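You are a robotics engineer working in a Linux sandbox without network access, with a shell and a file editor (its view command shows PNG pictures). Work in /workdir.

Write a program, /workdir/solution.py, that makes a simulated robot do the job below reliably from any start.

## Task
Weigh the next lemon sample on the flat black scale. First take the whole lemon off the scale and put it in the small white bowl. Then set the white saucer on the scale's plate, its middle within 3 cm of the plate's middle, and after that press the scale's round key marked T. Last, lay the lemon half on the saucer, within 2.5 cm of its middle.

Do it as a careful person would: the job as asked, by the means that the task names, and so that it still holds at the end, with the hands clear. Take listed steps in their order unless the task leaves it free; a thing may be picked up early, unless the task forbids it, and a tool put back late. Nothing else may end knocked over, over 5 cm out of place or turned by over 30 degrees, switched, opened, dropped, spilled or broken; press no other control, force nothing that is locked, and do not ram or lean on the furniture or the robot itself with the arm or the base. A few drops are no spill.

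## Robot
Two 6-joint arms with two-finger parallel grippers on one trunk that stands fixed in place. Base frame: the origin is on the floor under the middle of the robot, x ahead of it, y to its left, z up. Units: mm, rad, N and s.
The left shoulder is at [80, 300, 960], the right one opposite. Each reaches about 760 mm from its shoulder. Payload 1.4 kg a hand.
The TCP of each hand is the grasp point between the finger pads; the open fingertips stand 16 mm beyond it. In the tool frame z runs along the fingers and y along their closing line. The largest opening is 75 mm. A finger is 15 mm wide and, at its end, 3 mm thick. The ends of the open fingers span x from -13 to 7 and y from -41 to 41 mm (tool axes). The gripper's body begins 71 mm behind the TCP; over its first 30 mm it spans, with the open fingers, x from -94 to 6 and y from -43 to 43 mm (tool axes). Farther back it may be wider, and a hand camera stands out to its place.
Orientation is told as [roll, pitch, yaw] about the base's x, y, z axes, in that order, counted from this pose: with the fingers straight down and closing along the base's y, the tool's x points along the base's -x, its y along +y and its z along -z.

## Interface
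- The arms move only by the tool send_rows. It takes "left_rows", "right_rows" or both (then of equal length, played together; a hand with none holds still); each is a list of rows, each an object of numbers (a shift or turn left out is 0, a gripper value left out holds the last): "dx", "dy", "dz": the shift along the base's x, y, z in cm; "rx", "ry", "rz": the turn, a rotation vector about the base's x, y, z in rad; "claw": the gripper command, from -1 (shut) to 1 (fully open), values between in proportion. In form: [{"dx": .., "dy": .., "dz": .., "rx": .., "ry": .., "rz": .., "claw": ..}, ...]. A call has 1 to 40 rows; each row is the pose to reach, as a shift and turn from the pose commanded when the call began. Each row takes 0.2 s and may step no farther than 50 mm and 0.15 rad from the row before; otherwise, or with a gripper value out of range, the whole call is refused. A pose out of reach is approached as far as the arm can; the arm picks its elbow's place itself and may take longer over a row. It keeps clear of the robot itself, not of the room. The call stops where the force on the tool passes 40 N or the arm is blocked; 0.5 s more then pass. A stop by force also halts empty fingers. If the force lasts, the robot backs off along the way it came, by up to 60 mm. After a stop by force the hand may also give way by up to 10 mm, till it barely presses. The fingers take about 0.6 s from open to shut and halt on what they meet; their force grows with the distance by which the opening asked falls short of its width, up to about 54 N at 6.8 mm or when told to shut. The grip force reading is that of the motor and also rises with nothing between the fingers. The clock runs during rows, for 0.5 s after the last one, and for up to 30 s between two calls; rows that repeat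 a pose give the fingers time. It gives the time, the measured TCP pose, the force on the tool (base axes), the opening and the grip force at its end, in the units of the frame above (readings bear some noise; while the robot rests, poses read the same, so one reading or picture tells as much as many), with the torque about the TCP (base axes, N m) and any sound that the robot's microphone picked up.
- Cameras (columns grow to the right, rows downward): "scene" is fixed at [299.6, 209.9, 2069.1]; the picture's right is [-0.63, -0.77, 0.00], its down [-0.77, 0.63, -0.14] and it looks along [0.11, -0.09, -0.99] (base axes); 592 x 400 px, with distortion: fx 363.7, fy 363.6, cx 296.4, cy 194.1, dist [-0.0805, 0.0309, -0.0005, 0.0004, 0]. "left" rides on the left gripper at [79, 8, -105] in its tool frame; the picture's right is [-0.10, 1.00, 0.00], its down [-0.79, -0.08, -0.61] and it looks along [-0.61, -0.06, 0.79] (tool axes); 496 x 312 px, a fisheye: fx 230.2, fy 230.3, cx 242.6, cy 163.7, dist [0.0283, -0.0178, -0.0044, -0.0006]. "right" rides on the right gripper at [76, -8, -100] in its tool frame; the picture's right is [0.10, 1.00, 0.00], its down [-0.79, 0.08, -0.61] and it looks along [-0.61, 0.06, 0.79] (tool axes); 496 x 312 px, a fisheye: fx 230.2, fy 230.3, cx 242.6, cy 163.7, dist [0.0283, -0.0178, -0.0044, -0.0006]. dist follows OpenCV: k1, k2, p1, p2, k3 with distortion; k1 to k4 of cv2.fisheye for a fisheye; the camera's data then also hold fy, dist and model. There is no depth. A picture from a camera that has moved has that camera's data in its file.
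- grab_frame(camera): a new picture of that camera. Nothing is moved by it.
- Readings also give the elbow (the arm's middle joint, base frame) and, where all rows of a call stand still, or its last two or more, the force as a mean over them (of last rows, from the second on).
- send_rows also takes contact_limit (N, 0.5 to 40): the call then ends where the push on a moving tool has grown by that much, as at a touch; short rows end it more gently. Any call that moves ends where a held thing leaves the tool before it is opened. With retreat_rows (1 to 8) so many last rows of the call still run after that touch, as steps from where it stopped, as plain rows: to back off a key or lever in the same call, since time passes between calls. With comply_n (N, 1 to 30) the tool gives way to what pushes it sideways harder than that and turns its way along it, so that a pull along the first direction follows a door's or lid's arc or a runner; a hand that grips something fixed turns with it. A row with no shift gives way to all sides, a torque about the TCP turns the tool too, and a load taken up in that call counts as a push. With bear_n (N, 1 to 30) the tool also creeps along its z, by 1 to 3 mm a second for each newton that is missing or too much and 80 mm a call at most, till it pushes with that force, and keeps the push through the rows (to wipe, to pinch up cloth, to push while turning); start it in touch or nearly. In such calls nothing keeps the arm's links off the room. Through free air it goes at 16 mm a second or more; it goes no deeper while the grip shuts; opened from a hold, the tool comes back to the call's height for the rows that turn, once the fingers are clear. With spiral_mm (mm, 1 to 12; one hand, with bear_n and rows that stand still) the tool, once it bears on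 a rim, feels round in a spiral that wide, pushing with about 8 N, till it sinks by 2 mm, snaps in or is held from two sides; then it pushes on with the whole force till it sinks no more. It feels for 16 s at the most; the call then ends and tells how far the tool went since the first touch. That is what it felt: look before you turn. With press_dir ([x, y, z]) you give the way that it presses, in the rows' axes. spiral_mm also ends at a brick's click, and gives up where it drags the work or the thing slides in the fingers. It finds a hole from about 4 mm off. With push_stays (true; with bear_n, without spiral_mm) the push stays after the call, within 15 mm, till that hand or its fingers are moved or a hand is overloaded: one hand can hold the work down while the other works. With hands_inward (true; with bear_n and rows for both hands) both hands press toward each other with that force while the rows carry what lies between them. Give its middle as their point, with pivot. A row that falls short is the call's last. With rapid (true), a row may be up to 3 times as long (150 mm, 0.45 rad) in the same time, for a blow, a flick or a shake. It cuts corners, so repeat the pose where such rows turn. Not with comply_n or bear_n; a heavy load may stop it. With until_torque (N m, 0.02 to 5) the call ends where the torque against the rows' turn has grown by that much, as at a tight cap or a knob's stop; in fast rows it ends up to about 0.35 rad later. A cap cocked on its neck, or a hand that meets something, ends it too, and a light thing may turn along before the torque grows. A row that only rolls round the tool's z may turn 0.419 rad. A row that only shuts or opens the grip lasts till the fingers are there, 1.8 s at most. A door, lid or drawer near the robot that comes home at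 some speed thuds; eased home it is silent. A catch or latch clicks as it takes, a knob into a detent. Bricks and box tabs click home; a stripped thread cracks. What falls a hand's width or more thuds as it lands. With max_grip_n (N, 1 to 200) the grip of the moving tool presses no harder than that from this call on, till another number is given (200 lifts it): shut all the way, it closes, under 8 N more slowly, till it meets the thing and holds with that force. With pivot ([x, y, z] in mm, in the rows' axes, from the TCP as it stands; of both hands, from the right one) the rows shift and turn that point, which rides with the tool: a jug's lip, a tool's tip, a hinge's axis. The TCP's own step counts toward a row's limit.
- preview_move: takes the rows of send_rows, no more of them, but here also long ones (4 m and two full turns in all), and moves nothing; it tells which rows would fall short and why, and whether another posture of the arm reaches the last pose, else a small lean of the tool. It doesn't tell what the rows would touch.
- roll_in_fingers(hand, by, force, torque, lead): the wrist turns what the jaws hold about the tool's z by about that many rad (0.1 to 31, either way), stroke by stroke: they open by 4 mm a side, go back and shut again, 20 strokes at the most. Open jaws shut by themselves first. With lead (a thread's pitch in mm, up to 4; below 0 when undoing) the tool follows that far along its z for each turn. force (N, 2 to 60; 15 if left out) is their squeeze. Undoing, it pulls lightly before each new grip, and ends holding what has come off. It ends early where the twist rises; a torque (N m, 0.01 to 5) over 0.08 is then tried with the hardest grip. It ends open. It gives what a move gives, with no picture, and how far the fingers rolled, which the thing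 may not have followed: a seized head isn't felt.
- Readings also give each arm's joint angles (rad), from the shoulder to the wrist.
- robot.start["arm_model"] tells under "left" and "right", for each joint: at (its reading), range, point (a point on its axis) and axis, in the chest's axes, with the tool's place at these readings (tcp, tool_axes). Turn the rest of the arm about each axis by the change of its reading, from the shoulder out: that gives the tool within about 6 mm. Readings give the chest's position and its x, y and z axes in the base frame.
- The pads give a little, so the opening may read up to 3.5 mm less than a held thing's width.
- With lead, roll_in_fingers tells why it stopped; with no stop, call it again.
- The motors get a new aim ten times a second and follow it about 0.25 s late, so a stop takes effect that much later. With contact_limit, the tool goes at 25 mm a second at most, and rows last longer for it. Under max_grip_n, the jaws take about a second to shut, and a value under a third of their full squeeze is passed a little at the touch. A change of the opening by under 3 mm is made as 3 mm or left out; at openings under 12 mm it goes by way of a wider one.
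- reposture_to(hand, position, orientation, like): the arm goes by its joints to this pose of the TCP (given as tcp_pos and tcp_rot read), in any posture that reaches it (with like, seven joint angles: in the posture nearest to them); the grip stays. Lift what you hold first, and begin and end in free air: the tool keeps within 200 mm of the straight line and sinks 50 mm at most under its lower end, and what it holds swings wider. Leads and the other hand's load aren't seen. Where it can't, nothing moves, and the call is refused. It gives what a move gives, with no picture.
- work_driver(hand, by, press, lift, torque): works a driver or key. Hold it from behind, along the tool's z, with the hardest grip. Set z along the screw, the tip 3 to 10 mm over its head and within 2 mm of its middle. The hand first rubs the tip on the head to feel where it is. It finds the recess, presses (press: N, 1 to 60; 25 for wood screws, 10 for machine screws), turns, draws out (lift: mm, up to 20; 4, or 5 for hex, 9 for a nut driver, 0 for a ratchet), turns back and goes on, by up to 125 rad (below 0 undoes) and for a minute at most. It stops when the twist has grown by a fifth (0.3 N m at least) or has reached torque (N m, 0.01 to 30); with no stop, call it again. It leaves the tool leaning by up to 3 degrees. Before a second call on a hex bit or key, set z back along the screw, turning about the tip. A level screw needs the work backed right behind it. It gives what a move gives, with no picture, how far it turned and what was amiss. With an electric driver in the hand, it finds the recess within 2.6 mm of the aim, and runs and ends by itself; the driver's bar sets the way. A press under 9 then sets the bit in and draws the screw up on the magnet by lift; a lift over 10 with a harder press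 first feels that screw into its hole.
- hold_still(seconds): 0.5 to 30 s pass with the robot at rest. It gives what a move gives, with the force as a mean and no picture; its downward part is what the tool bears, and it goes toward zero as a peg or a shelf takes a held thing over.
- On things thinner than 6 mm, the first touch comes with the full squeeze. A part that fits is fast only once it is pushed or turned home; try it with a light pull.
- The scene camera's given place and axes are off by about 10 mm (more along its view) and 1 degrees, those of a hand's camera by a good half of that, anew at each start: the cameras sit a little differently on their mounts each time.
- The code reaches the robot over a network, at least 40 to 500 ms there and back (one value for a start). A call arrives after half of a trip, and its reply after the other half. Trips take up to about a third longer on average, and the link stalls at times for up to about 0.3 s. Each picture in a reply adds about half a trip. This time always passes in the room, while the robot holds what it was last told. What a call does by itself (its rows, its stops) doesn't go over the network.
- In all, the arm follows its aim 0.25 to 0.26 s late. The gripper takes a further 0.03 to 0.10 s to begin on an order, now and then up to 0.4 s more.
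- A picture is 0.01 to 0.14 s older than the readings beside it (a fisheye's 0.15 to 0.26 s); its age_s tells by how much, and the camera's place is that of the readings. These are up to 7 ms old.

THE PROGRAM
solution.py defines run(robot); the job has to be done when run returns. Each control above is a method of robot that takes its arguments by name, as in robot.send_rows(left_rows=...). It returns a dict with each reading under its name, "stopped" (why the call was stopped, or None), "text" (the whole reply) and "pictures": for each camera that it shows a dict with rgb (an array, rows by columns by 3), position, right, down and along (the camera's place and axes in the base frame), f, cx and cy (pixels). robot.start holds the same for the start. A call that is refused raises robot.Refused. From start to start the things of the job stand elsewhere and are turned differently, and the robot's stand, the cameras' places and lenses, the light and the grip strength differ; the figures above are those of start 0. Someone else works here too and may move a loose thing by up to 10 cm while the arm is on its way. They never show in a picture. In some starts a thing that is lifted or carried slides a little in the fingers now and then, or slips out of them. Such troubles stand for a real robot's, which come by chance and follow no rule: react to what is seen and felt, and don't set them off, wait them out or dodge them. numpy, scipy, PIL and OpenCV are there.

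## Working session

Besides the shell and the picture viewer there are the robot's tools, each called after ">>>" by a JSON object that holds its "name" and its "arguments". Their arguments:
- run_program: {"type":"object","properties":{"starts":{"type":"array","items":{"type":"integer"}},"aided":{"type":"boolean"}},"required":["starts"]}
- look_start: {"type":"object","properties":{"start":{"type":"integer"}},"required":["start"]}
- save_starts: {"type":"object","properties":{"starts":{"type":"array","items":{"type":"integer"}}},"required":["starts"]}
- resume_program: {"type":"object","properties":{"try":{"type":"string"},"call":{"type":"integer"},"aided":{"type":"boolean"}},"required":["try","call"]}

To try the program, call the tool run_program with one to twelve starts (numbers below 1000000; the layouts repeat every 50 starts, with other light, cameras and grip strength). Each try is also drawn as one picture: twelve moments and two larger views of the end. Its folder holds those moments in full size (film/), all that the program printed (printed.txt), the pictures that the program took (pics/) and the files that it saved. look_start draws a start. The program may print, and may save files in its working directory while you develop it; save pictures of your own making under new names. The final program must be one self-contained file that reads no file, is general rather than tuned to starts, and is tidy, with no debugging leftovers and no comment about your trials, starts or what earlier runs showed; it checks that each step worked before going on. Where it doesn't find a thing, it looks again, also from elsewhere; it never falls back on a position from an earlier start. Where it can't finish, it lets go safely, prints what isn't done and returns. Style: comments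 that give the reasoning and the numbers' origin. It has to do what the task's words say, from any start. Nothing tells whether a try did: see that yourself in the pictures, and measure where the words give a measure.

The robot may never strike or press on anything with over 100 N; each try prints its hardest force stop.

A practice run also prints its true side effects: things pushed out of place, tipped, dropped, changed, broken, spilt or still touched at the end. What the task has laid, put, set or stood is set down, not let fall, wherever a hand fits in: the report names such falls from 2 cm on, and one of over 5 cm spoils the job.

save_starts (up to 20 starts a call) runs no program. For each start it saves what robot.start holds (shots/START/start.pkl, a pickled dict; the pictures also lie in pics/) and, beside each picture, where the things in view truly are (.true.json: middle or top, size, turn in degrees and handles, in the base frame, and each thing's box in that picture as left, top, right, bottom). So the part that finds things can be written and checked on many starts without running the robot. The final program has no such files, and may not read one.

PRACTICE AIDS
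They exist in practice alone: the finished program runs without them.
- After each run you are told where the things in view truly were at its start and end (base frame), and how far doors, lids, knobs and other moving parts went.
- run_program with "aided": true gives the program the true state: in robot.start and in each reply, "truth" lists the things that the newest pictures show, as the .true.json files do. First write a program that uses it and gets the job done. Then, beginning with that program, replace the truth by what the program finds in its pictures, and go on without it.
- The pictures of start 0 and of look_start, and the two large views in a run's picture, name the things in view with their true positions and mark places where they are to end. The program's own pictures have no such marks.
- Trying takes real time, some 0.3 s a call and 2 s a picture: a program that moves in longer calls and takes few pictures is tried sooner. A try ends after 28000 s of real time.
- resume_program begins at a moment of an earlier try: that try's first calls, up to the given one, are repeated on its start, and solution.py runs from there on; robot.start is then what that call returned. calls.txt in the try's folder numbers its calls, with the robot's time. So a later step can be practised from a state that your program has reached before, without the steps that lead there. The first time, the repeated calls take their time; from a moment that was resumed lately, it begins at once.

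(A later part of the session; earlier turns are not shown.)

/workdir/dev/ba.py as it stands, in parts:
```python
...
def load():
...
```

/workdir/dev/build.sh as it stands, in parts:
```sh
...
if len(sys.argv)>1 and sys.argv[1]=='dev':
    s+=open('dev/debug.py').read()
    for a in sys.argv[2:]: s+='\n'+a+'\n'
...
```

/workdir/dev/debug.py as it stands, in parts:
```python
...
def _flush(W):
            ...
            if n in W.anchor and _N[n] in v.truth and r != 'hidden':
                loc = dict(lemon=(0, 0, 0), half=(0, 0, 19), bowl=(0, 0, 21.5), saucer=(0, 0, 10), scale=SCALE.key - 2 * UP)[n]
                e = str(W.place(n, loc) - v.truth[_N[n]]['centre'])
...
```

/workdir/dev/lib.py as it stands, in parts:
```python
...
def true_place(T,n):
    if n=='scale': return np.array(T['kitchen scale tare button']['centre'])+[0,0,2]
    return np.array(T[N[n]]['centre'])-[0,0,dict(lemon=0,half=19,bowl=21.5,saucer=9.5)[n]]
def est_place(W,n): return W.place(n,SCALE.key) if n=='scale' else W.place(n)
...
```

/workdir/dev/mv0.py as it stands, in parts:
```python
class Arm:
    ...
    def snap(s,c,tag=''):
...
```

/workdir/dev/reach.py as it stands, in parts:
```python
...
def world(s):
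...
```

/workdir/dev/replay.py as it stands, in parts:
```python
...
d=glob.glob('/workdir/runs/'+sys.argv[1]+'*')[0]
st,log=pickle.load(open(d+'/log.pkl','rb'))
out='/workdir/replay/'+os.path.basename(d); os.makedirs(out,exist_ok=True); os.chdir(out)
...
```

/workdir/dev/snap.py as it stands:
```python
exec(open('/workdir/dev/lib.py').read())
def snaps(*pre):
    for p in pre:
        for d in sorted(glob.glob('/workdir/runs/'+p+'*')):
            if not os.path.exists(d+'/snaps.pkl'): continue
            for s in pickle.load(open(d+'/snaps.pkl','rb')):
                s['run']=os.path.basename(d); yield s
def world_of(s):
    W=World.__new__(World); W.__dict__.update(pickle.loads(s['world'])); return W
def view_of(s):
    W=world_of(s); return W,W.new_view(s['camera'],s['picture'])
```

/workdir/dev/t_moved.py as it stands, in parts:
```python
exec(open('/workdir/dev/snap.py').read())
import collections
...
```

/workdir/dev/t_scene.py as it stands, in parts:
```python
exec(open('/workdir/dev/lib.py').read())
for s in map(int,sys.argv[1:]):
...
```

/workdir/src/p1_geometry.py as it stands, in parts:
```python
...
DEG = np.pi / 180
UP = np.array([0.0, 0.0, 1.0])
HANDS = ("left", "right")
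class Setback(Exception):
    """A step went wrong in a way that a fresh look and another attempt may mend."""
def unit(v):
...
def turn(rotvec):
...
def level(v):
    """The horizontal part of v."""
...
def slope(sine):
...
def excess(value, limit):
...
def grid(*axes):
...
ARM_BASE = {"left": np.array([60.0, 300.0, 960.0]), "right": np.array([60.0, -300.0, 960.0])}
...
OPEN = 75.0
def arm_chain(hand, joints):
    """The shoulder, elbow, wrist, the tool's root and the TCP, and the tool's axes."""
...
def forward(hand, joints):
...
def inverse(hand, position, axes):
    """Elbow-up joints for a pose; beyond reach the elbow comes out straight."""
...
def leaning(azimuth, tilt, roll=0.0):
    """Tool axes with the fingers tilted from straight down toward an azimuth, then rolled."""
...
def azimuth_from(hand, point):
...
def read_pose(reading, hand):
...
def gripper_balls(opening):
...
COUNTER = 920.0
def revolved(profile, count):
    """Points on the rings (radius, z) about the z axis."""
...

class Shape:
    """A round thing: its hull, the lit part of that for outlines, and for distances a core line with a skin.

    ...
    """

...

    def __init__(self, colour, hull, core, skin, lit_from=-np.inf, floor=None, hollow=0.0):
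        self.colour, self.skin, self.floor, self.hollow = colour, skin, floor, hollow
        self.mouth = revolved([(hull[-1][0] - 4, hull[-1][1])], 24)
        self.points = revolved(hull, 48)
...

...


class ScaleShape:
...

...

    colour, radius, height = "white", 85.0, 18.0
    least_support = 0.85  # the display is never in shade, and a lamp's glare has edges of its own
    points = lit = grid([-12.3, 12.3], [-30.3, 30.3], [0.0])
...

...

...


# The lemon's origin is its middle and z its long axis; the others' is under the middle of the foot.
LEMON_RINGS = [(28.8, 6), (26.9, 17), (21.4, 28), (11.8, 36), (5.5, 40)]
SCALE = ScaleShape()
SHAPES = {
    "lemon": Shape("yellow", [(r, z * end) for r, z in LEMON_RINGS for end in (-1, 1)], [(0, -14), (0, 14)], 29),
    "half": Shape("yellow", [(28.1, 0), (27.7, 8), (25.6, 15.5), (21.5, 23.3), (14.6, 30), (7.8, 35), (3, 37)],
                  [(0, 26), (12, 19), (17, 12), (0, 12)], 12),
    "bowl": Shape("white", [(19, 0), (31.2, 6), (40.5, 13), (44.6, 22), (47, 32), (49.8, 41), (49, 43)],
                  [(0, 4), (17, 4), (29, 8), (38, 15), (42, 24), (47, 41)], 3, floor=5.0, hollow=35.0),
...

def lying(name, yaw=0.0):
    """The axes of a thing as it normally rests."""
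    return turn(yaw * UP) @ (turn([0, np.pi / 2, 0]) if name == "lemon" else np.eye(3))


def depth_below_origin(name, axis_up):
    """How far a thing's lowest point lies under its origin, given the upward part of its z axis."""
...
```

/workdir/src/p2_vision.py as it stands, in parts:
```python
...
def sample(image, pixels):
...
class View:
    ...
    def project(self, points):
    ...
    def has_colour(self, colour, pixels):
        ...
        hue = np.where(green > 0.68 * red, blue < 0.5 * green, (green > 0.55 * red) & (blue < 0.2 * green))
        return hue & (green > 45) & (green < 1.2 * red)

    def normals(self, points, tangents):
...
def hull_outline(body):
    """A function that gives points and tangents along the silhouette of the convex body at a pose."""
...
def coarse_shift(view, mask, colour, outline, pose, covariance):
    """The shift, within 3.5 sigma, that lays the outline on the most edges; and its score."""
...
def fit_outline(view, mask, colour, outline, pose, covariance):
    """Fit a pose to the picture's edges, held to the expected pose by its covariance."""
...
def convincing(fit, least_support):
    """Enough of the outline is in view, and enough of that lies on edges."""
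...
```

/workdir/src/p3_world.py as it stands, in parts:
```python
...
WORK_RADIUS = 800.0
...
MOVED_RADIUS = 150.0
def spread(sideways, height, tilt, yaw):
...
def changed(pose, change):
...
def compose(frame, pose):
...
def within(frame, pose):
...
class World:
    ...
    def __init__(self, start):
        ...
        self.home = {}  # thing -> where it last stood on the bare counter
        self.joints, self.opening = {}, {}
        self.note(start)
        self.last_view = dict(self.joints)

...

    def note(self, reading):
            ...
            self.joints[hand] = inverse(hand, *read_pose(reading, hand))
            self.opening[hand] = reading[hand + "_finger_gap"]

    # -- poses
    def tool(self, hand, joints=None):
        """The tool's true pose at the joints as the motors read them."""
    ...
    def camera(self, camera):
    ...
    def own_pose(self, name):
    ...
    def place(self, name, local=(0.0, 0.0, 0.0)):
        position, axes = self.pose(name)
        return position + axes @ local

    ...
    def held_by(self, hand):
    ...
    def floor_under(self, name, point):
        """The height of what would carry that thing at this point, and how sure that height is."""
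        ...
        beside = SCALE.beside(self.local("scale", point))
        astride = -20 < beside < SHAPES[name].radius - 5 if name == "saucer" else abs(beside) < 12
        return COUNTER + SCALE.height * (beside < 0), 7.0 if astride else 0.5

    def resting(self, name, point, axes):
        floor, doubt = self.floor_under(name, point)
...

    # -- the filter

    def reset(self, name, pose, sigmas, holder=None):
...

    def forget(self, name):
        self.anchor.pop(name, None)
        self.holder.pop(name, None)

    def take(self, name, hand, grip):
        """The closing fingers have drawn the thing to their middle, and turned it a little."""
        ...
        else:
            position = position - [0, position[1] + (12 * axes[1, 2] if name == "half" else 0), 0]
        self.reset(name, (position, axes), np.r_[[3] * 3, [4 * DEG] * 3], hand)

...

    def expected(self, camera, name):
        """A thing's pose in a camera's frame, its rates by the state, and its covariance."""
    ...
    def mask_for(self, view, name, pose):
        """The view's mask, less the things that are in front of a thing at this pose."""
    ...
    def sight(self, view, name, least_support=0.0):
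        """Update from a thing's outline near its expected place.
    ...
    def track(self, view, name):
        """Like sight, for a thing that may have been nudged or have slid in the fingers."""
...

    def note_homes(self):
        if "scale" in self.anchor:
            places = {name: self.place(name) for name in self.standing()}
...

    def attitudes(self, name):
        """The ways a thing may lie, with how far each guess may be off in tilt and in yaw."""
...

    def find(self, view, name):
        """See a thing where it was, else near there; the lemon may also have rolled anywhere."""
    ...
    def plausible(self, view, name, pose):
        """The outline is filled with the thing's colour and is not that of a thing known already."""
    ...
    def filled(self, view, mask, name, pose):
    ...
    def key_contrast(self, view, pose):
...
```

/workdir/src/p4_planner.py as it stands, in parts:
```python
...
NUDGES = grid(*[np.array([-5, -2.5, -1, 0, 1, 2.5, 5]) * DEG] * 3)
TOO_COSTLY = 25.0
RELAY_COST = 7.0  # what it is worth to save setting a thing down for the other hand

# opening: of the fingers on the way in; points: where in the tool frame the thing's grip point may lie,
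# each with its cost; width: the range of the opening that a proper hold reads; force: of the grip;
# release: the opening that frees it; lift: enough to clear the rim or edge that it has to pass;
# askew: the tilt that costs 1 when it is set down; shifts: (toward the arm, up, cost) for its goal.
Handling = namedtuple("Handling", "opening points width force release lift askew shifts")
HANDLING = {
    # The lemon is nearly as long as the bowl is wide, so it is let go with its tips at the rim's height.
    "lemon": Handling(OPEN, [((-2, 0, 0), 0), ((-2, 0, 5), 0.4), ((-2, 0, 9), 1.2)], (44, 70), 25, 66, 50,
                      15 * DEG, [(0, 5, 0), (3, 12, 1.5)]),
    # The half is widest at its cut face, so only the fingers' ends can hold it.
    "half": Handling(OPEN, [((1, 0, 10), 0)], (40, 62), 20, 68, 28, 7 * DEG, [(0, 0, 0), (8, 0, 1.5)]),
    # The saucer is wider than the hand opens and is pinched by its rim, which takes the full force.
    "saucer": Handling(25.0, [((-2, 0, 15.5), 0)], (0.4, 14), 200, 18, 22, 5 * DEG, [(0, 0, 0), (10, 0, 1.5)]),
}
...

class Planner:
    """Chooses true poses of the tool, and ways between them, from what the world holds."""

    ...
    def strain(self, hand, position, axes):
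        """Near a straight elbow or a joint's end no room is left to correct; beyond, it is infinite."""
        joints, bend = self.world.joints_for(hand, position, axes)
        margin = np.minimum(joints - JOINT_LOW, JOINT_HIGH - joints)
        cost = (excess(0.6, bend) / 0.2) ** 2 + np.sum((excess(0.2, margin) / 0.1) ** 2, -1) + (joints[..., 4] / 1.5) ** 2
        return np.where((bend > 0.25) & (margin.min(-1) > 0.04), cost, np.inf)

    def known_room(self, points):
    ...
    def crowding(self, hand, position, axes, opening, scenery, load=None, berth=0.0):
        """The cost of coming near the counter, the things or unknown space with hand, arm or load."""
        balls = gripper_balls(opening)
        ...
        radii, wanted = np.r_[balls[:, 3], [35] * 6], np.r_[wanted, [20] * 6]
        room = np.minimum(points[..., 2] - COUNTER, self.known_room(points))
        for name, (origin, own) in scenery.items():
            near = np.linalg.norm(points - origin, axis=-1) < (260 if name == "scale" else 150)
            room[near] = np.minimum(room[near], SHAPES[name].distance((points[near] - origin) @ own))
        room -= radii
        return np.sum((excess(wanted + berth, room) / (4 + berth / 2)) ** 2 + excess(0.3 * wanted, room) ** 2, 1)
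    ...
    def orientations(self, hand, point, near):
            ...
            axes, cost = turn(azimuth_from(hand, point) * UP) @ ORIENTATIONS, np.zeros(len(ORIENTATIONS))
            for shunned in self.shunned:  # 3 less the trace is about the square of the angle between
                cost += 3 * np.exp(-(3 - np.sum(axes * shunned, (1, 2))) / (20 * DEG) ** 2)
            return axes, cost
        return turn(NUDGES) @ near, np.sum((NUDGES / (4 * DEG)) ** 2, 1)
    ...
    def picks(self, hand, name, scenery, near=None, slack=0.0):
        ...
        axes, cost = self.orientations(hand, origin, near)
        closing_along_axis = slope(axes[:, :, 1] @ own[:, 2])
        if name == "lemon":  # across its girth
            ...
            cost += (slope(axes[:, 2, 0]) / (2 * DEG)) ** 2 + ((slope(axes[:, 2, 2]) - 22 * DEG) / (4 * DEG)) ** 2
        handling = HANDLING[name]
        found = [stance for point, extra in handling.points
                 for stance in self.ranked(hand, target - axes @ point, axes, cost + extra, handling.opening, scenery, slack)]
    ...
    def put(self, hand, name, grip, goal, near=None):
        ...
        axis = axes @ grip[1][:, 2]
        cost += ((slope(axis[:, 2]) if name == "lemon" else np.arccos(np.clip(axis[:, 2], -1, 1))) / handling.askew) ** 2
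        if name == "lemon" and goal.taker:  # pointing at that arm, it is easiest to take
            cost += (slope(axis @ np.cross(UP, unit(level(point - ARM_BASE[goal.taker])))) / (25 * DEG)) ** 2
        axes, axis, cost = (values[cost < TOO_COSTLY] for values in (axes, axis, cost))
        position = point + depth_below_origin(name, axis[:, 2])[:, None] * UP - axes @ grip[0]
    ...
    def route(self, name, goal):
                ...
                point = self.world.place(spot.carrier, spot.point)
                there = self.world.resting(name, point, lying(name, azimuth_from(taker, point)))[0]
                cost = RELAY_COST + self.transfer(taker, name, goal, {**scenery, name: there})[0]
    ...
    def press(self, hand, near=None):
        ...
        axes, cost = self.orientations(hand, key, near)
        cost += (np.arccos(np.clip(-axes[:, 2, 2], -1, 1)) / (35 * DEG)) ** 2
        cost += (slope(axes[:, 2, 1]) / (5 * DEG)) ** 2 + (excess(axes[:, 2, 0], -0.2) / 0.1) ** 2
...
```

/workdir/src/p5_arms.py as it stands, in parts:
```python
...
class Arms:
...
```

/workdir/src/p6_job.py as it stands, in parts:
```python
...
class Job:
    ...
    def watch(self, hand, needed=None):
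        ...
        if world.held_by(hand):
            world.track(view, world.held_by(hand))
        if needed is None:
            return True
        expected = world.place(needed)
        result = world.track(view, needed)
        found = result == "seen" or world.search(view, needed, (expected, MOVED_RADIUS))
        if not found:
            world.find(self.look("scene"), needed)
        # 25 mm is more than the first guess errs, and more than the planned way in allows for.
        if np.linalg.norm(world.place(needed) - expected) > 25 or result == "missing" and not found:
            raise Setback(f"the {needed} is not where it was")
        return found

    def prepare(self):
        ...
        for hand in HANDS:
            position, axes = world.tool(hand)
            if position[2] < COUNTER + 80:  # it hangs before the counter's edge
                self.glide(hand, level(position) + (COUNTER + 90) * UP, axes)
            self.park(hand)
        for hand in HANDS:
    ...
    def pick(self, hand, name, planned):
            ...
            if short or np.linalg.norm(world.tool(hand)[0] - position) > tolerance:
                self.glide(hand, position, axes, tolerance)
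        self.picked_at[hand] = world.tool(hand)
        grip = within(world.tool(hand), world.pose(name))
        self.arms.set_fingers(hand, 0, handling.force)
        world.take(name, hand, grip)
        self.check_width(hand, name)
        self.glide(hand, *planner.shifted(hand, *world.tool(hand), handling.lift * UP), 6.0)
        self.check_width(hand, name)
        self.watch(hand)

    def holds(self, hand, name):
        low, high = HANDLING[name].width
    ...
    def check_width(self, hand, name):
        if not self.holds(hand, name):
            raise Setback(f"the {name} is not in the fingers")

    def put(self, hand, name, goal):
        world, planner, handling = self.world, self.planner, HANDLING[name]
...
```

```bash
cd /workdir; cat > /tmp/o.py <<'P'
exec(open('/workdir/dev/snap.py').read())
def pts(hand,q,op):
    p,R=forward(hand,q); b=gripper_balls(op); _,e,w,r,_=arm_chain(hand,q)[0]
    P=np.vstack([p+b[:,:3]@R.T,[r]+[w+(e-w)*t for t in (0,.25,.5,.75,1)]]); return P,np.r_[b[:,3],[35]*6]
for d in sorted(glob.glob('/workdir/runs/01[0-3]*')):
    st,log=pickle.load(open(d+'/log.pkl','rb')); out=[]
    for k,a,r in log:
        if k!='rows': continue
        q={h:inverse(h,*read_pose(r,h)) for h in HANDS}
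        h='left' if 'left_rows' in a else 'right'; o=HANDS[1-HANDS.index(h)]
        A,ra=pts(h,q[h],r[h+'_finger_gap']); B,rb=pts(o,q[o],r[o+'_finger_gap'])
        D=(np.linalg.norm(A[:,None]-B,axis=2)-ra[:,None]-rb)
        p,R=forward(o,q[o]); c=p+R@[-44,0,-30]
        D2=np.linalg.norm(A-c,axis=1)-ra
        if D.min()<90: out.append('%.0f:%.0f/%.0f%s'%(r['t'],D.min(),D2.min(),'!' if 'meet' in r['text'] else ''))
    if out: print(d[-11:],' '.join(out))
P
python3 /tmp/o.py
cat > /tmp/r.py <<'P'
exec(open('/workdir/dev/snap.py').read())
for s in snaps('013_start19'):
    if s['i'] not in (55,57,60,63,68,73,41): continue
    W,v=view_of(s); p0=W.place('half',(0,0,18.5)); res=[]
    for yaw in np.arange(0,360,45)*DEG:
        A=turn(yaw*UP)@turn([0,140*DEG,0]); W,v=view_of(s)
        W.reset('half',(level(p0)+[4,4,COUNTER+18.5]-18.5*A[:,2],A),spread(6,2,8,15))
        pose,_,cov=W.expected(v.camera,'half'); m=W.mask_for(v,'half',pose)
        f=fit_outline(v,m,'yellow',hull_outline(SHAPES['half'].lit),pose,cov); q=changed(pose,f.change); P=compose(W.camera(v.camera),q)
        c=sample(v.rgb,v.project(q[0]+revolved([(8,0),(15,0),(20,0)],8)@q[1].T)[None])[0]
        res.append((round(f.support,2),int(np.degrees(yaw)),int(np.degrees(np.arccos(P[1][2,2]))),int(np.degrees(np.arctan2(P[1][1,2],P[1][0,2]))),(P[0]+18.5*P[1][:,2]).round(),round(W.filled(v,m,'half',q),2),np.median(c,0)))
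    print(s['i']); [print('   ',*r) for r in sorted(res,key=lambda r:-r[0])[:3]]
P
python3 /tmp/r.py
```

```text
010_start18 84:83/127 86:76/120 89:69/106 92:79/108 94:87/111 96:87/112 98:86/108 100:85/107 102:79/101 104:81/101
010_start35 205:89/159
010_start41 96:77/147 98:77/148 99:76/146 100:76/147 102:77/148 104:74/143 106:75/142 108:73/139 165:74/148 168:60/123 171:67/119 173:75/118 175:76/120 178:82/133 180:74/131 182:72/132
010_start42 107:88/136 110:80/125 112:79/122 114:80/123 116:79/121 118:74/116 120:75/113
010_start49 103:88/127 107:84/114
/012_start7 117:90/133 118:87/129
013_start14 88:60/120 90:47/107 93:11/72 96:3/64 98:6/58 100:8/60 102:4/55 104:2/52 106:1/45
013_start16 110:19/75 113:15/62 116:36/67 118:53/75 120:53/77 122:49/70 124:48/67 126:48/65 128:45/63
013_start17 101:30/81 103:12/67 107:8/43 109:17/41! 110:17/41! 111:17/41! 112:17/41! 113:17/41! 114:17/41! 115:17/41! 116:17/41! 117:17/41! 118:17/41! 119:17/40! 120:17/41! 122:17/41 124:18/40 127:1/63 147:43/103 150:11/79 153:3/73 155:11/71 158:11/71 160:4/64 162:2/63 164:-5/55 165:-8/53
013_start21 91:73/125 94:54/112 97:31/90 99:25/79 102:37/80 103:37/82 105:35/77 107:31/72 109:29/69 110:26/62
013_start26 88:88/149 91:69/134 92:58/125 94:58/125 96:57/122 98:55/119 100:53/113
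41
    0.95 180 137 -179 [ 443. -133.  939.] 0.0 [225.5 213.8 125.1]
    0.91 225 135 -161 [ 443. -135.  939.] 0.0 [224.7 213.  126.2]
    0.89 45 145 33 [ 455. -130.  937.] 0.0 [226.2 213.8 124.1]
55
    0.82 315 135 -60 [ 450. -140.  939.] 0.57 [232.  225.  126.2]
    0.68 270 131 -93 [ 449. -140.  940.] 0.64 [231.4 226.5 130.1]
    0.57 0 138 -1 [ 452. -133.  939.] 0.65 [211.7 193.8 110.6]
57
    0.75 315 136 -58 [ 449. -140.  939.] 0.61 [216.6 208.4 113.9]
    0.59 270 133 -82 [ 452. -139.  939.] 0.73 [219.5 209.5 116.9]
    0.38 0 139 -2 [ 451. -134.  938.] 0.85 [139.7 105.9  34.7]
60
    1.0 315 132 -52 [ 448. -133.  943.] 0.8 [220.5 193.5  75.1]
    0.8 0 136 -10 [ 454. -129.  940.] 0.79 [223.2 195.8  82.5]
    0.77 270 137 -90 [ 442. -138.  940.] 0.8 [220.5 193.1  77.4]
63
    0.95 315 143 -42 [ 452. -140.  939.] 1.04 [172.  133.5  13.3]
    0.93 270 133 -61 [ 451. -142.  940.] 1.02 [172.6 134.6  13.2]
    0.73 0 144 -32 [ 453. -139.  938.] 1.04 [165.7 127.7  11.7]
68
    0.98 315 134 -50 [ 448. -136.  941.] 0.48 [250.9 226.   94.8]
    0.73 270 140 -73 [ 454. -143.  938.] 0.46 [253.6 232.5 104.7]
    0.68 0 147 0 [ 454. -131.  936.] 0.48 [252.7 228.7 104. ]
73
    0.88 270 135 -60 [ 452. -142.  940.] 1.04 [164.2 123.3  10.1]
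    0.86 315 135 -58 [ 452. -142.  940.] 1.04 [161.7 120.   10.5]
    0.77 45 160 46 [ 451. -131.  935.] 1.06 [155.9 115.3   8.3]
```

```bash
cd /workdir; cp -r src src_bak_013; python3 - <<'P'
def edit(p,*pairs):
    s=open(p).read()
    for a,b in pairs:
        assert s.count(a)==1,(p,s.count(a),a); s=s.replace(a,b)
    open(p,'w').write(s)
edit('src/p1_geometry.py',
('''class Shape:
''','''# A way in which a thing can lie, in degrees: the tilt of its z axis, how much that varies, and how
# far off it may be let go for a planning cost of 1; last, the cost of leaving it that way at all.
Rest = namedtuple("Rest", "tilt sway askew cost")
UPRIGHT = Rest(0, 0.7, 5, 0)


class Shape:
'''),
('''    def __init__(self, colour, hull, core, skin, lit_from=-np.inf, floor=None, hollow=0.0):
        self.colour, self.skin, self.floor, self.hollow = colour, skin, floor, hollow
''','''    def __init__(self, colour, hull, core, skin, rests=(UPRIGHT,), lit_from=-np.inf, floor=None, hollow=0.0):
        self.colour, self.skin, self.rests, self.floor, self.hollow = colour, skin, rests, floor, hollow
'''),
('''    colour, radius, height = "white", 85.0, 18.0
''','''    colour, radius, height, rests = "white", 85.0, 18.0, (UPRIGHT._replace(sway=0.1),)
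'''),
('''# The lemon's origin is its middle and z its long axis; the others' is under the middle of the foot.
LEMON_RINGS = [(28.8, 6), (26.9, 17), (21.4, 28), (11.8, 36), (5.5, 40)]
''','''# A fruit's origin is its middle and z runs to its tip; a dish's origin is under the middle of its foot.
LEMON_RINGS = [(r, z * end) for r, z in [(28.8, 6), (26.9, 17), (21.4, 28), (11.8, 36), (5.5, 40)] for end in (-1, 1)]
HALF_RINGS = [(28.1, -18.5), (27.7, -10.5), (25.6, -3), (21.5, 4.8), (14.6, 11.5), (7.8, 16.5), (3, 18.5)]
HALF_GRIP = -6.5  # along z: below its centre of mass, where its wall is still steep
'''),
('''    "lemon": Shape("yellow", [(r, z * end) for r, z in LEMON_RINGS for end in (-1, 1)], [(0, -14), (0, 14)], 29),
    "half": Shape("yellow", [(28.1, 0), (27.7, 8), (25.6, 15.5), (21.5, 23.3), (14.6, 30), (7.8, 35), (3, 37)],
                  [(0, 26), (12, 19), (17, 12), (0, 12)], 12),
''','''    "lemon": Shape("yellow", LEMON_RINGS, [(0, -14), (0, 14)], 29, rests=[Rest(90, 4, 15, 0)]),
    # The half lies on its cut face or, after a tumble, on its rind, with its centre of mass lowest.
    "half": Shape("yellow", HALF_RINGS, [(0, 7.5), (12, 0.5), (17, -6.5), (0, -6.5)], 12,
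                  rests=[Rest(0, 0.7, 7, 0), Rest(135, 5, 20, 1.5)]),
'''),
('''def lying(name, yaw=0.0):
    """The axes of a thing as it normally rests."""
    return turn(yaw * UP) @ (turn([0, np.pi / 2, 0]) if name == "lemon" else np.eye(3))
''','''def lying(rest, yaw):
    return turn(yaw * UP) @ turn([0, rest.tilt * DEG, 0])


def tilt_of(axis):
    return np.arccos(np.clip(axis[..., 2], -1, 1))
'''))
edit('src/p2_vision.py',
('''        return hue & (green > 45) & (green < 1.2 * red)
''','''        pulp = (green > 0.85 * red) & (blue < 0.66 * green)
        return (hue | pulp) & (green > 45) & (green < 1.2 * red)
'''))
s=open('src/p3_world.py').read()
edit('src/p3_world.py',
('''        astride = -20 < beside < SHAPES[name].radius - 5 if name == "saucer" else abs(beside) < 12
        return COUNTER + SCALE.height * (beside < 0), 7.0 if astride else 0.5
''','''        astride = -20 < beside < SHAPES[name].radius - 5 if name == "saucer" else abs(beside) < 12
        return COUNTER + SCALE.height * (beside < 0), 10.0 if astride else 0.5
'''),
(s[s.index("    def resting(self"):s.index("    # -- the filter")],
'''    def resting(self, name, point, axes, sideways=0.0, yaw=0.0):
        """The pose into which a thing settles from this one, and its spread."""
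        rest = min(SHAPES[name].rests, key=lambda rest: abs(rest.tilt * DEG - tilt_of(axes[:, 2])))
        heading = axes[:, 2 if rest.tilt else 0]
        floor, doubt = self.floor_under(name, point)
        depth = 0 if name == "scale" else depth_below_origin(name, np.cos(rest.tilt * DEG))
        pose = level(point) + (floor + depth) * UP, lying(rest, np.arctan2(heading[1], heading[0]))
        # Where the floor is unsure it is curved or stepped, and the thing may lean.
        return pose, spread(sideways, doubt, min(rest.sway * max(doubt / 1.3, 1), 12), yaw)

'''),
('''            position = position - [0, position[1] + (12 * axes[1, 2] if name == "half" else 0), 0]
''','''            position = position - [0, position[1] + (HALF_GRIP * axes[1, 2] if name == "half" else 0), 0]
'''),
(s[s.index("        position, axes = self.pose(name)\n        self.rest(name"):s.index("    def expected(self")],
'''        self.reset(name, *self.resting(name, *self.pose(name), doubt, 8))

    def attempt(self, view, name, pose, sigmas, least_support=0.0):
        """Put a thing at this pose if the view bears it out."""
        before = self.state.copy(), self.covariance.copy(), dict(self.anchor)
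        self.reset(name, pose, sigmas, self.holder.get(name))
        if self.sight(view, name, least_support) == "seen":
            return True
        self.state, self.covariance, self.anchor = before
        return False

'''),
('''    def forget(self, name):
        self.anchor.pop(name, None)
        self.holder.pop(name, None)

''',''),
('''    def note_homes(self):
''','''    def track_held(self, view, name):
        """Fruit that has slid far also swings about the line between the pads, its far side downward."""
        if self.track(view, name) in ("seen", "hidden") or name == "saucer":
            return
        (position, axes), tool = self.own_pose(name), self.tool(self.holder[name])[1]
        down = -tool[2]
        pivot = np.array([0, np.sign(down[0]), 0])
        for angle in (30, 60, 90, 120):
            swung = position + 10 * down, turn(angle * DEG * pivot) @ axes
            if self.attempt(view, name, swung, np.r_[9, 3, 9, np.array([8, 10, 8]) * DEG], 0.85):
                return

    def note_homes(self):
'''),
(s[s.index("    def attitudes(self"):s.index("    def find(self")],
'''    def guesses(self, view, name, rest, area):
        """Rough poses in the camera's frame, wherever the thing's colour shows; best first, with covariances."""
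        shape, camera = SHAPES[name], self.camera(view.camera)
        spots = grid(np.arange(-100, 900, 6.0), np.arange(-1100, 1100, 6.0), [COUNTER + 20])
        keep = np.min([np.linalg.norm(spots - ARM_BASE[hand], axis=1) for hand in HANDS], 0) < WORK_RADIUS
        if area:
            keep &= np.linalg.norm(level(spots - area[0]), axis=1) < area[1]
        spots = spots[keep]
        pixels = view.project((spots - camera[0]) @ camera[1])[:, None]
        spots = spots[(view.has_colour(shape.colour, pixels) & (sample(view.mask, pixels) > 0.5))[:, 0]]
        # The display and the lemon look the same after half a turn, and an upright thing after any.
        cell, period, step = (24, 180, 12) if name == "scale" else (36, {0: 2, 90: 180}.get(rest.tilt, 360), 30)
        into, outline, found = np.kron(np.eye(2), camera[1].T), hull_outline(shape.lit), []
        for spot in np.unique(np.round(spots / cell), axis=0) * cell:
            for yaw in np.arange(0, period, step) * DEG:
                pose, sigmas = self.resting(name, spot, lying(rest, yaw), cell / 3.5, min(period, step) / 2)
                # A few mm more for the camera's own error, which shows in the thing's size.
                covariance = into @ np.diag(sigmas**2 + spread(0, 6, 0.7, 0) ** 2) @ into.T
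                position, axes = within(camera, pose)
                shift, score = coarse_shift(view, view.mask, shape.colour, outline, (position, axes), covariance)
                found.append((score, (position + shift, axes), covariance))
        return [guess[1:] for guess in sorted(found, key=lambda guess: -guess[0])]

    def search(self, view, name, area=None):
        """Look for a thing all over the counter, or within area = (point, radius); first as it usually lies."""
        return any(self.search_lying(view, name, rest, area) for rest in SHAPES[name].rests)

    def search_lying(self, view, name, rest, area):
        shape, fits = SHAPES[name], []
        for pose, covariance in self.guesses(view, name, rest, area)[:14]:
            mask = self.mask_for(view, name, pose)
            fit = fit_outline(view, mask, shape.colour, hull_outline(shape.lit), pose, covariance)
            pose = changed(pose, fit.change)
            if convincing(fit, max(0.75, shape.least_support)) and self.plausible(view, name, pose):
                fits.append((fit.support * np.sqrt(fit.seen), pose))
        if not fits:
            return False
        position, axes = compose(self.camera(view.camera), max(fits, key=lambda fit: fit[0])[1])
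        if name == "scale":
            contrast = self.key_contrast(view, (position, axes))
            if abs(contrast) < 30:  # grey levels; a T in plain view gives 40 to 200
                return False
            axes = turn(np.pi * UP * (contrast < 0)) @ axes
        return self.attempt(view, name, *self.resting(name, position, axes, 15, 15 if rest.tilt else 6))

'''))
s=open('src/p4_planner.py').read()
edit('src/p4_planner.py',
('''# askew: the tilt that costs 1 when it is set down; shifts: (toward the arm, up, cost) for its goal.
Handling = namedtuple("Handling", "opening points width force release lift askew shifts")
''','''# shifts: (toward the arm, up, cost) by which its goal may be missed.
Handling = namedtuple("Handling", "opening points width force release lift shifts")
'''),
('''                      15 * DEG, [(0, 5, 0), (3, 12, 1.5)]),
    # The half is widest at its cut face, so only the fingers' ends can hold it.
    "half": Handling(OPEN, [((1, 0, 10), 0)], (40, 62), 20, 68, 28, 7 * DEG, [(0, 0, 0), (8, 0, 1.5)]),
''','''                      [(0, 5, 0), (3, 12, 1.5)]),
    # The half is widest at its cut face, so on that face only the fingers' ends can hold it.
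    "half": Handling(OPEN, [((1, 0, 10), 0.3), ((-2, 0, 2), 0)], (40, 62), 20, 68, 28, [(0, 0, 0), (8, 0, 1.5)]),
'''),
('''(0.4, 14), 200, 18, 22, 5 * DEG, [(0, 0, 0)''','''(0.4, 14), 200, 18, 22, [(0, 0, 0)'''),
('''        """Near a straight elbow or a joint's end no room is left to correct; beyond, it is infinite."""''',
 '''        """Near a straight elbow or a joint's end no room is left to correct; beyond, the cost is infinite."""'''),
('''        cost = (excess(0.6, bend) / 0.2) ** 2 + np.sum((excess(0.2, margin) / 0.1) ** 2, -1) + (joints[..., 4] / 1.5) ** 2
''','''        cost = (excess(0.6, bend) / 0.2) ** 2 + np.sum((excess(0.2, margin) / 0.1) ** 2, -1)
        cost += (joints[..., 4] / 1.5) ** 2 + (excess(np.abs(joints[..., 0]), 0.7) / 0.35) ** 2  # plain postures first
'''),
('''        """The cost of coming near the counter, the things or unknown space with hand, arm or load."""''',
 '''        """The cost of coming near the counter, the things, the other hand or unknown space."""'''),
('''        room = np.minimum(points[..., 2] - COUNTER, self.known_room(points))
''','''        room = np.minimum(points[..., 2] - COUNTER, self.known_room(points))
        other = self.world.tool(HANDS[hand == HANDS[0]])
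        for ball in KEEP_OFF:
            room = np.minimum(room, np.linalg.norm(points - other[0] - other[1] @ ball[:3], axis=-1) - ball[3])
'''),
('''TOO_COSTLY = 25.0
''','''TOO_COSTLY = 25.0
# Balls round the idle gripper, in its tool frame, with the 20 mm that the robot keeps from itself.
KEEP_OFF = np.array([(-10, 0, -10, 65), (-44, 0, -65, 88), (-44, 0, -150, 65), (75, 0, -118, 55)], float)
'''),
(s[s.index("        closing_along_axis = "):s.index("        handling = HANDLING[name]\n        found")],
'''        axis = own[:, 2]
        across, closing, fingers = np.moveaxis(slope(axis @ axes), -1, 0)  # of the tool's axes, against its girth
        if name == "saucer":  # one finger under the rim, nearly along the wall, which falls inward at 20 degrees
            inward = axes[:, :, 2] - np.outer(axes[:, :, 2] @ axis, axis)
            target = origin - 57.5 * unit(inward) + 16.5 * axis
            cost += (across / (2 * DEG)) ** 2 + ((fingers - 22 * DEG) / (4 * DEG)) ** 2
        else:  # across its girth, and about level
            target, slack_angle = (origin, 18 * DEG) if name == "lemon" else (origin + HALF_GRIP * axis, 5 * DEG)
            cost += (closing / slack_angle) ** 2 + (slope(axes[:, 2, 1]) / (25 * DEG)) ** 2
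'''),
(s[s.index("        cost += ((slope(axis[:, 2]) if name"):s.index("        axes, axis, cost = (values")],
'''        askew = np.min([rest.cost + ((tilt_of(axis) / DEG - rest.tilt) / rest.askew) ** 2 for rest in SHAPES[name].rests], 0)
        cost += askew if near is None else np.minimum(askew, TOO_COSTLY / 2)  # once there, it is set down as it hangs
        if goal.taker:  # pointing at that arm, fruit on its side is easiest to take
            cost += (slope(axis @ np.cross(UP, unit(level(point - ARM_BASE[goal.taker])))) / (25 * DEG)) ** 2
        if name in self.world.holder:  # the less it is swung about, the surer it stays in the fingers
            cost += 0.3 * apart(axes, self.world.tool(hand)[1])
'''),
('''            for shunned in self.shunned:  # 3 less the trace is about the square of the angle between
                cost += 3 * np.exp(-(3 - np.sum(axes * shunned, (1, 2))) / (20 * DEG) ** 2)
''','''            for shunned in self.shunned:
                cost += 3 * np.exp(-apart(axes, shunned) / (20 * DEG) ** 2)
'''),
('''class Planner:
''','''def apart(axes, other):
    """About the square of the angle between orientations."""
    return 3 - np.sum(axes * other, (-2, -1))


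class Planner:
'''),
('''lying(name, azimuth_from(taker, point)))[0]''','''lying(SHAPES[name].rests[0], azimuth_from(taker, point)))[0]'''),
('''(np.arccos(np.clip(-axes[:, 2, 2], -1, 1)) / (35 * DEG))''','''(tilt_of(-axes[:, :, 2]) / (35 * DEG))'''))
s=open('src/p6_job.py').read()
edit('src/p6_job.py',
('''            world.track(view, world.held_by(hand))
''','''            world.track_held(view, world.held_by(hand))
'''),
('''        expected = world.place(needed)
''','''        position, axes = world.pose(needed)
'''),
('''world.search(view, needed, (expected, MOVED_RADIUS))''','''world.search(view, needed, (position, MOVED_RADIUS))'''),
('''        # 25 mm is more than the first guess errs, and more than the planned way in allows for.
        if np.linalg.norm(world.place(needed) - expected) > 25 or result == "missing" and not found:
            raise Setback(f"the {needed} is not where it was")
''','''        # 25 mm or 30 degrees is more than the first guess errs, and more than the planned way in allows for.
        turned = slope(np.linalg.norm(np.cross(axes[:, 2], world.pose(needed)[1][:, 2])))
        if np.linalg.norm(world.place(needed) - position) > 25 or turned > 30 * DEG or result == "missing" and not found:
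            raise Setback(f"the {needed} is not as it was")
'''),
('''                self.glide(hand, position, axes, tolerance)
        self.picked_at''','''                self.glide(hand, position, axes, tolerance)
        if np.linalg.norm(world.tool(hand)[0] - position) > 7:  # half a finger's width
            raise Setback(f"the fingers did not get round the {name}")
        self.picked_at'''),
('''        world.take(name, hand, grip)
        self.check_width(hand, name)
''','''        if not handling.width[0] < world.opening[hand] < handling.width[1]:
            raise Setback(f"the fingers have no proper hold of the {name}")
        world.take(name, hand, grip)
'''),
('''handling.lift * UP), 6.0)
        self.check_width(hand, name)
''','''handling.lift * UP), 6.0)
        self.check_hold(hand, name)
'''),
(s[s.index("    def holds(self"):s.index("    def put(self")],
'''    def holds(self, hand):
        """Empty fingers are either still closing, with hardly any force, or read an opening of exactly zero."""
        return self.world.opening[hand] > 0 and self.world.squeeze[hand] > 4

    def check_hold(self, hand, name):
        if not self.holds(hand):
            raise Setback(f"the {name} has left the fingers")

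'''),
('''            self.check_width(hand, name)
            self.watch(hand, goal.carrier)''','''            self.check_hold(hand, name)
            self.watch(hand, goal.carrier)'''),
('''self.holds(hand, name):
                continue''','''self.holds(hand):
                continue'''))
edit('src/p3_world.py',
('''        self.joints, self.opening = {}, {}
''','''        self.joints, self.opening, self.squeeze = {}, {}, {}
'''),
('''            self.opening[hand] = reading[hand + "_finger_gap"]
''','''            self.opening[hand], self.squeeze[hand] = reading[hand + "_finger_gap"], reading[hand + "_grasp_force"]
'''))
edit('dev/debug.py',("half=(0, 0, 19)","half=(0, 0, 0)"))
edit('dev/lib.py',("half=19,","half=0,"))
edit('dev/snap.py',("W.__dict__.update(pickle.loads(s['world'])); return W","""W.__dict__.update(pickle.loads(s['world']))
    if s['run']<'014' and 'half' in W.anchor:
        p,A=W.own_pose('half'); W.anchor['half']=(p+18.5*A[:,2],A); W.state[W.slot['half']]=0
    return W"""))
P
grep -n "recover" -A14 src/p6_job.py | head -30; cat dev/t_plan.py; cat dev/t_scene.py
```

```text
275:    def recover(self):
276-        """Get empty hands out from among the things, and give up on what has left the fingers."""
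277-        world = self.world
278-        for hand in sorted(set(HANDS) - self.parked):
279-            name = world.held_by(hand)
280-            if name and self.holds(hand):
281-                continue
282-            if name:
283-                world.set_down(name, 12.0)
284-            if world.tool(hand)[0][2] < COUNTER + 70:
285-                self.arms.set_fingers(hand, OPEN if world.opening[hand] > 30 else 25)
286-                self.draw_back(hand, 50)
287-
288-    def park_empty_hands(self):
289-        for hand in HANDS:
--
299:                    self.recover()
300-                setback, self.attempt = False, None
301-                if not self.prepared:
302-                    self.prepare()
303-                self.park_empty_hands()
304-                self.survey()
305-                if not self.undone():
306-                    return []
307-                self.advance(self.undone()[0])
308-                self.planner.shunned.clear()
309-            except Setback as why:
310-                print(f"Setback: {why}.")
311-                setback = True
312-                if self.attempt is not None:
exec(open('/workdir/dev/lib.py').read())
np.set_printoptions(precision=0)
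def true_world(s):
    d=TT.load(s); T=TT.truth(s); W=World(d)
    k=T.get('kitchen scale pan') or T['kitchen scale']; yaw=np.radians(k['yaw']+90); A=lying('scale',yaw)
    key=np.array(T['kitchen scale tare button']['centre'])*[1,1,0]+941*UP
    W.reset('scale',(key-A@SCALE.key,A),spread(1,1,1,1))
    for n in N: W.reset(n,(true_place(T,n),lying(n,yaw+np.pi/2)),spread(1,1,1,1))
    W.note_homes(); return W
def desc(W,h,st):
    q,b=W.joints_for(h,st.position,st.axes); return 'c%.1f tilt%.0f side%.0f roll%.0f bend%.2f'%(st.cost,np.degrees(np.arccos(-st.axes[2,2])),np.degrees(q[4]),np.degrees(q[5]),b)
GOALS=dict(lemon=Goal('bowl',BOWL_FLOOR*UP),saucer=Goal('scale',SCALE.plate),half=Goal('saucer',SAUCER_FLOOR*UP))
if __name__=='__main__':
  for s in map(int,sys.argv[2:]):
    W=true_world(s); P=Planner(W)
    for h in HANDS: W.state[W.slot[h][6]]=-float(sys.argv[1])
    for n in('lemon','saucer','half'):
        if n=='half':
            h,st=min(((h,P.press(h)) for h in HANDS),key=lambda a:a[1].cost); print(s,'press',h[0],desc(W,h,st) if st.cost<99 else 'NONE')
        for leg in range(3):
            t=time.time()
            try: h,pick,g=P.route(n,GOALS[n])
            except Setback as e: print(s,n,'NONE'); break
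            grip=within((pick.position,pick.axes),W.pose(n)); put=P.put(h,n,grip,g)
            print(s,n,h[0],'%.1fs'%(time.time()-t),'RELAY %s'%g.point if g.taker else '','pick',desc(W,h,pick),'| put',desc(W,h,put))
            pose=compose((put.position,put.axes),grip); a=pose[1][:,2]
            W.reset(n,W.resting(n,pose[0],lying(n,np.arctan2(a[1],a[0])))[0],spread(1,1,1,1))
            if not g.taker: break
exec(open('/workdir/dev/lib.py').read())
for s in map(int,sys.argv[1:]):
    d=TT.load(s); T=TT.truth(s); W=World(d); t=time.time(); v=W.new_view('scene',d['pictures']['scene']); out=[]
    for n in SEARCH_ORDER: W.find(v,n)
    E={n:(W.place(n)-T[N[n]]['centre'])[:2] for n in N if n in W.anchor}
    if 'scale' in W.anchor: E['key']=(W.place('scale',SCALE.key)-T['kitchen scale tare button']['centre'])[:2]
    m=np.median(list(E.values()),0); worst=max(np.linalg.norm(e-m) for e in E.values())
    if len(E)<5 or worst>15: print(s,'%.1fs'%(time.time()-t),'off',m,'worst %.0f'%worst,'MISSING' if len(E)<5 else '',set(SHAPES)-set(W.anchor) or '',{k:e-m for k,e in E.items()} if worst>15 else '')
```

```bash
cd /workdir; sed -i 's/def attempt(self, view/def try_pose(self, view/; s/self\.attempt(view/self.try_pose(view/' src/p3_world.py
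python3 - <<'P'
p='/workdir/src/p6_job.py'; s=open(p).read()
a='''            if world.tool(hand)[0][2] < COUNTER + 70:
                self.arms.set_fingers(hand, OPEN if world.opening[hand] > 30 else 25)
'''
b='''            position, axes = world.tool(hand)
            if position[2] < COUNTER + 70:  # fingers one above the other have little room to open
                self.arms.set_fingers(hand, HANDLING["saucer"].opening if slope(axes[2, 1]) > 45 * DEG else OPEN)
'''
assert a in s; open(p,'w').write(s.replace(a,b))
p='/workdir/dev/t_plan.py'; s=open(p).read()
s=s.replace("lying('scale',yaw)","lying(UPRIGHT,yaw)").replace("lying(n,yaw+np.pi/2)","lying(SHAPES[n].rests[0],yaw+np.pi/2)")
s=s.replace("GOALS=dict(lemon=Goal('bowl',BOWL_FLOOR*UP),saucer=Goal('scale',SCALE.plate),half=Goal('saucer',SAUCER_FLOOR*UP))\n","")
s=s.replace("W.resting(n,pose[0],lying(n,np.arctan2(a[1],a[0])))[0]","W.resting(n,*pose)[0]")
s=s.replace("    W.note_homes(); return W","    for h in HANDS: W.joints[h]=inverse(h,level(ARM_BASE[h])+[200,0,1040],leaning(0,20*DEG))\n    W.note_homes(); return W")
open(p,'w').write(s)
P
(python3 dev/t_plan.py 0 $(seq 0 24) > /tmp/plan_a.txt 2>&1 &) ; python3 dev/t_plan.py 0 $(seq 25 49) > /tmp/plan_b.txt 2>&1; sleep 20; cat /tmp/plan_a.txt /tmp/plan_b.txt | grep -E "saucer|NONE|RELAY|Error|c[3-9]\.|c[0-9][0-9]"
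```

```text
0 saucer l 0.1s  pick c0.3 tilt66 side-12 roll-85 bend2.64 | put c0.0 tilt66 side5 roll-92 bend2.22
1 saucer l 0.2s  pick c0.3 tilt66 side-4 roll92 bend2.37 | put c0.0 tilt66 side5 roll88 bend1.46
2 saucer l 0.1s  pick c0.3 tilt66 side4 roll-92 bend2.59 | put c0.0 tilt66 side-5 roll-88 bend1.52
3 lemon r 1.6s  pick c3.8 tilt54 side20 roll-46 bend0.45 | put c0.5 tilt45 side0 roll-0 bend0.61
3 saucer l 0.2s  pick c0.3 tilt66 side4 roll-92 bend2.36 | put c0.0 tilt66 side-5 roll-88 bend1.63
4 saucer l 0.1s  pick c0.3 tilt66 side4 roll-92 bend2.37 | put c0.0 tilt66 side-4 roll-88 bend1.24
5 saucer l 0.1s  pick c0.3 tilt66 side4 roll-92 bend2.44 | put c0.0 tilt66 side-5 roll-88 bend1.66
6 saucer l 0.1s  pick c0.3 tilt66 side5 roll-92 bend2.34 | put c0.0 tilt66 side6 roll-93 bend1.12
7 saucer l 0.1s  pick c0.3 tilt66 side-12 roll-85 bend2.64 | put c0.0 tilt66 side5 roll-92 bend2.14
8 saucer l 0.1s  pick c0.3 tilt66 side4 roll-92 bend2.39 | put c0.0 tilt66 side5 roll-92 bend1.82
9 saucer l 0.1s  pick c0.5 tilt66 side44 roll65 bend2.63 | put c0.0 tilt66 side8 roll87 bend2.24
10 saucer l 0.1s  pick c0.3 tilt66 side-4 roll92 bend2.45 | put c0.0 tilt66 side-5 roll92 bend2.17
11 saucer r 0.1s  pick c0.3 tilt66 side5 roll-92 bend2.20 | put c0.0 tilt66 side5 roll-92 bend2.22
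12 saucer l 0.1s  pick c0.3 tilt66 side4 roll-92 bend2.60 | put c0.0 tilt66 side5 roll-92 bend1.98
13 saucer l 0.1s  pick c0.3 tilt66 side4 roll-92 bend2.56 | put c0.0 tilt66 side5 roll-92 bend1.89
14 saucer l 0.1s  pick c0.5 tilt66 side42 roll67 bend2.60 | put c0.0 tilt66 side16 roll83 bend1.80
15 saucer r 0.1s  pick c0.3 tilt66 side5 roll-92 bend1.97 | put c0.0 tilt66 side5 roll-92 bend2.09
16 saucer l 0.2s  pick c0.3 tilt66 side4 roll-92 bend2.42 | put c0.0 tilt66 side5 roll-92 bend1.98
17 saucer l 0.1s  pick c0.3 tilt66 side-26 roll-77 bend2.60 | put c0.0 tilt66 side5 roll-92 bend2.08
18 lemon r 7.1s  pick c3.2 tilt63 side31 roll-48 bend0.61 | put c0.6 tilt42 side-0 roll0 bend1.12
18 saucer l 0.1s  pick c0.3 tilt66 side4 roll-92 bend2.50 | put c0.0 tilt66 side-5 roll-88 bend1.68
19 saucer l 0.1s  pick c0.3 tilt66 side5 roll-92 bend2.32 | put c0.0 tilt66 side5 roll-92 bend1.97
20 saucer r 0.1s  pick c0.3 tilt66 side16 roll83 bend1.77 | put c0.0 tilt66 side-5 roll92 bend1.88
21 saucer l 0.2s  pick c0.5 tilt66 side28 roll77 bend2.65 | put c0.0 tilt66 side6 roll87 bend1.84
22 saucer l 0.1s  pick c0.3 tilt66 side4 roll-92 bend2.37 | put c0.0 tilt66 side5 roll-92 bend1.73
23 saucer l 0.1s  pick c0.3 tilt66 side-4 roll92 bend2.47 | put c0.0 tilt66 side-5 roll92 bend2.02
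24 saucer l 0.1s  pick c0.3 tilt66 side4 roll-92 bend2.42 | put c0.0 tilt66 side5 roll-92 bend2.03
25 saucer r 0.1s  pick c0.3 tilt66 side5 roll-92 bend2.08 | put c0.0 tilt66 side5 roll-92 bend2.13
26 lemon r 7.1s  pick c3.7 tilt60 side37 roll-56 bend0.49 | put c0.7 tilt42 side-0 roll0 bend1.06
26 saucer r 0.1s  pick c0.4 tilt66 side24 roll79 bend1.24 | put c0.0 tilt66 side-5 roll92 bend1.55
27 saucer l 0.2s  pick c0.3 tilt66 side-4 roll92 bend2.41 | put c0.0 tilt66 side-5 roll92 bend1.98
28 lemon r 18.8s  pick c7.0 tilt63 side31 roll-48 bend0.35 | put c0.7 tilt42 side-0 roll0 bend0.99
28 saucer l 0.1s  pick c0.3 tilt66 side-4 roll92 bend2.59 | put c0.0 tilt66 side-5 roll92 bend1.84
29 saucer l 0.1s  pick c0.3 tilt66 side4 roll-92 bend2.48 | put c0.0 tilt66 side-5 roll-88 bend1.70
30 saucer l 0.1s  pick c0.3 tilt66 side-5 roll92 bend2.35 | put c0.0 tilt66 side-5 roll92 bend1.81
31 saucer l 0.1s  pick c0.3 tilt66 side4 roll-92 bend2.61 | put c0.0 tilt66 side-5 roll-88 bend1.66
32 saucer l 0.1s  pick c0.3 tilt66 side4 roll-92 bend2.61 | put c0.0 tilt66 side5 roll-92 bend2.04
32 half r 5.6s  pick c0.5 tilt36 side-35 roll-106 bend1.26 | put c4.9 tilt63 side7 roll-19 bend0.58
33 saucer l 0.2s  pick c0.3 tilt66 side-4 roll92 bend2.62 | put c0.0 tilt66 side5 roll88 bend1.67
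34 saucer l 0.1s  pick c0.3 tilt66 side-4 roll92 bend2.53 | put c0.0 tilt66 side5 roll88 bend1.66
35 lemon r 7.1s  pick c3.2 tilt63 side31 roll-48 bend0.55 | put c0.8 tilt45 side6 roll-6 bend0.51
35 saucer l 0.1s  pick c0.3 tilt66 side4 roll-92 bend2.45 | put c0.0 tilt66 side-5 roll-88 bend1.70
35 half r 4.7s  pick c0.4 tilt33 side-32 roll-106 bend1.30 | put c5.5 tilt66 side6 roll-33 bend0.71
36 saucer l 0.1s  pick c0.3 tilt66 side4 roll-92 bend2.38 | put c0.0 tilt66 side5 roll-92 bend1.92
37 saucer l 0.1s  pick c0.3 tilt66 side4 roll-92 bend2.48 | put c0.0 tilt66 side-4 roll-88 bend1.27
38 saucer l 0.1s  pick c0.3 tilt66 side-25 roll-78 bend2.58 | put c0.0 tilt66 side5 roll-92 bend1.76
39 saucer l 0.2s  pick c0.3 tilt66 side17 roll-98 bend2.14 | put c0.0 tilt66 side5 roll-92 bend1.88
40 saucer l 0.1s  pick c0.3 tilt66 side8 roll86 bend2.33 | put c0.0 tilt66 side-5 roll92 bend2.01
41 saucer r 0.1s  pick c0.6 tilt66 side24 roll78 bend1.39 | put c0.0 tilt66 side-5 roll92 bend1.91
42 lemon r 10.7s  pick c5.3 tilt57 side14 roll-39 bend0.47 | put c0.0 tilt39 side0 roll-0 bend0.85
42 saucer r 0.2s  pick c0.3 tilt66 side24 roll79 bend1.28 | put c0.0 tilt66 side5 roll88 bend1.43
43 saucer l 0.1s  pick c0.3 tilt66 side-5 roll92 bend2.15 | put c0.0 tilt66 side-5 roll92 bend1.93
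44 saucer l 0.1s  pick c0.3 tilt66 side4 roll-92 bend2.44 | put c0.0 tilt66 side5 roll-92 bend1.92
45 saucer l 0.1s  pick c0.3 tilt66 side4 roll-92 bend2.57 | put c0.0 tilt66 side5 roll-92 bend1.78
46 saucer r 0.1s  pick c0.3 tilt66 side16 roll83 bend1.79 | put c0.0 tilt66 side-5 roll92 bend1.96
47 saucer l 0.1s  pick c0.3 tilt66 side4 roll-92 bend2.60 | put c0.0 tilt66 side-5 roll-88 bend1.57
48 lemon r 2.7s  pick c4.7 tilt63 side23 roll-42 bend0.38 | put c0.5 tilt45 side-0 roll0 bend0.61
48 saucer l 0.1s  pick c0.3 tilt66 side4 roll-92 bend2.37 | put c0.0 tilt66 side5 roll-92 bend1.79
48 half r 2.0s RELAY [  40. -160.  -18.] pick c0.3 tilt42 side0 roll-0 bend0.96 | put c0.0 tilt42 side-0 roll0 bend0.93
49 lemon r 3.3s  pick c3.2 tilt63 side31 roll-48 bend0.58 | put c1.5 tilt54 side-0 roll0 bend0.61
49 saucer l 0.1s  pick c0.3 tilt66 side4 roll-92 bend2.50 | put c0.0 tilt66 side-5 roll-88 bend1.67
```

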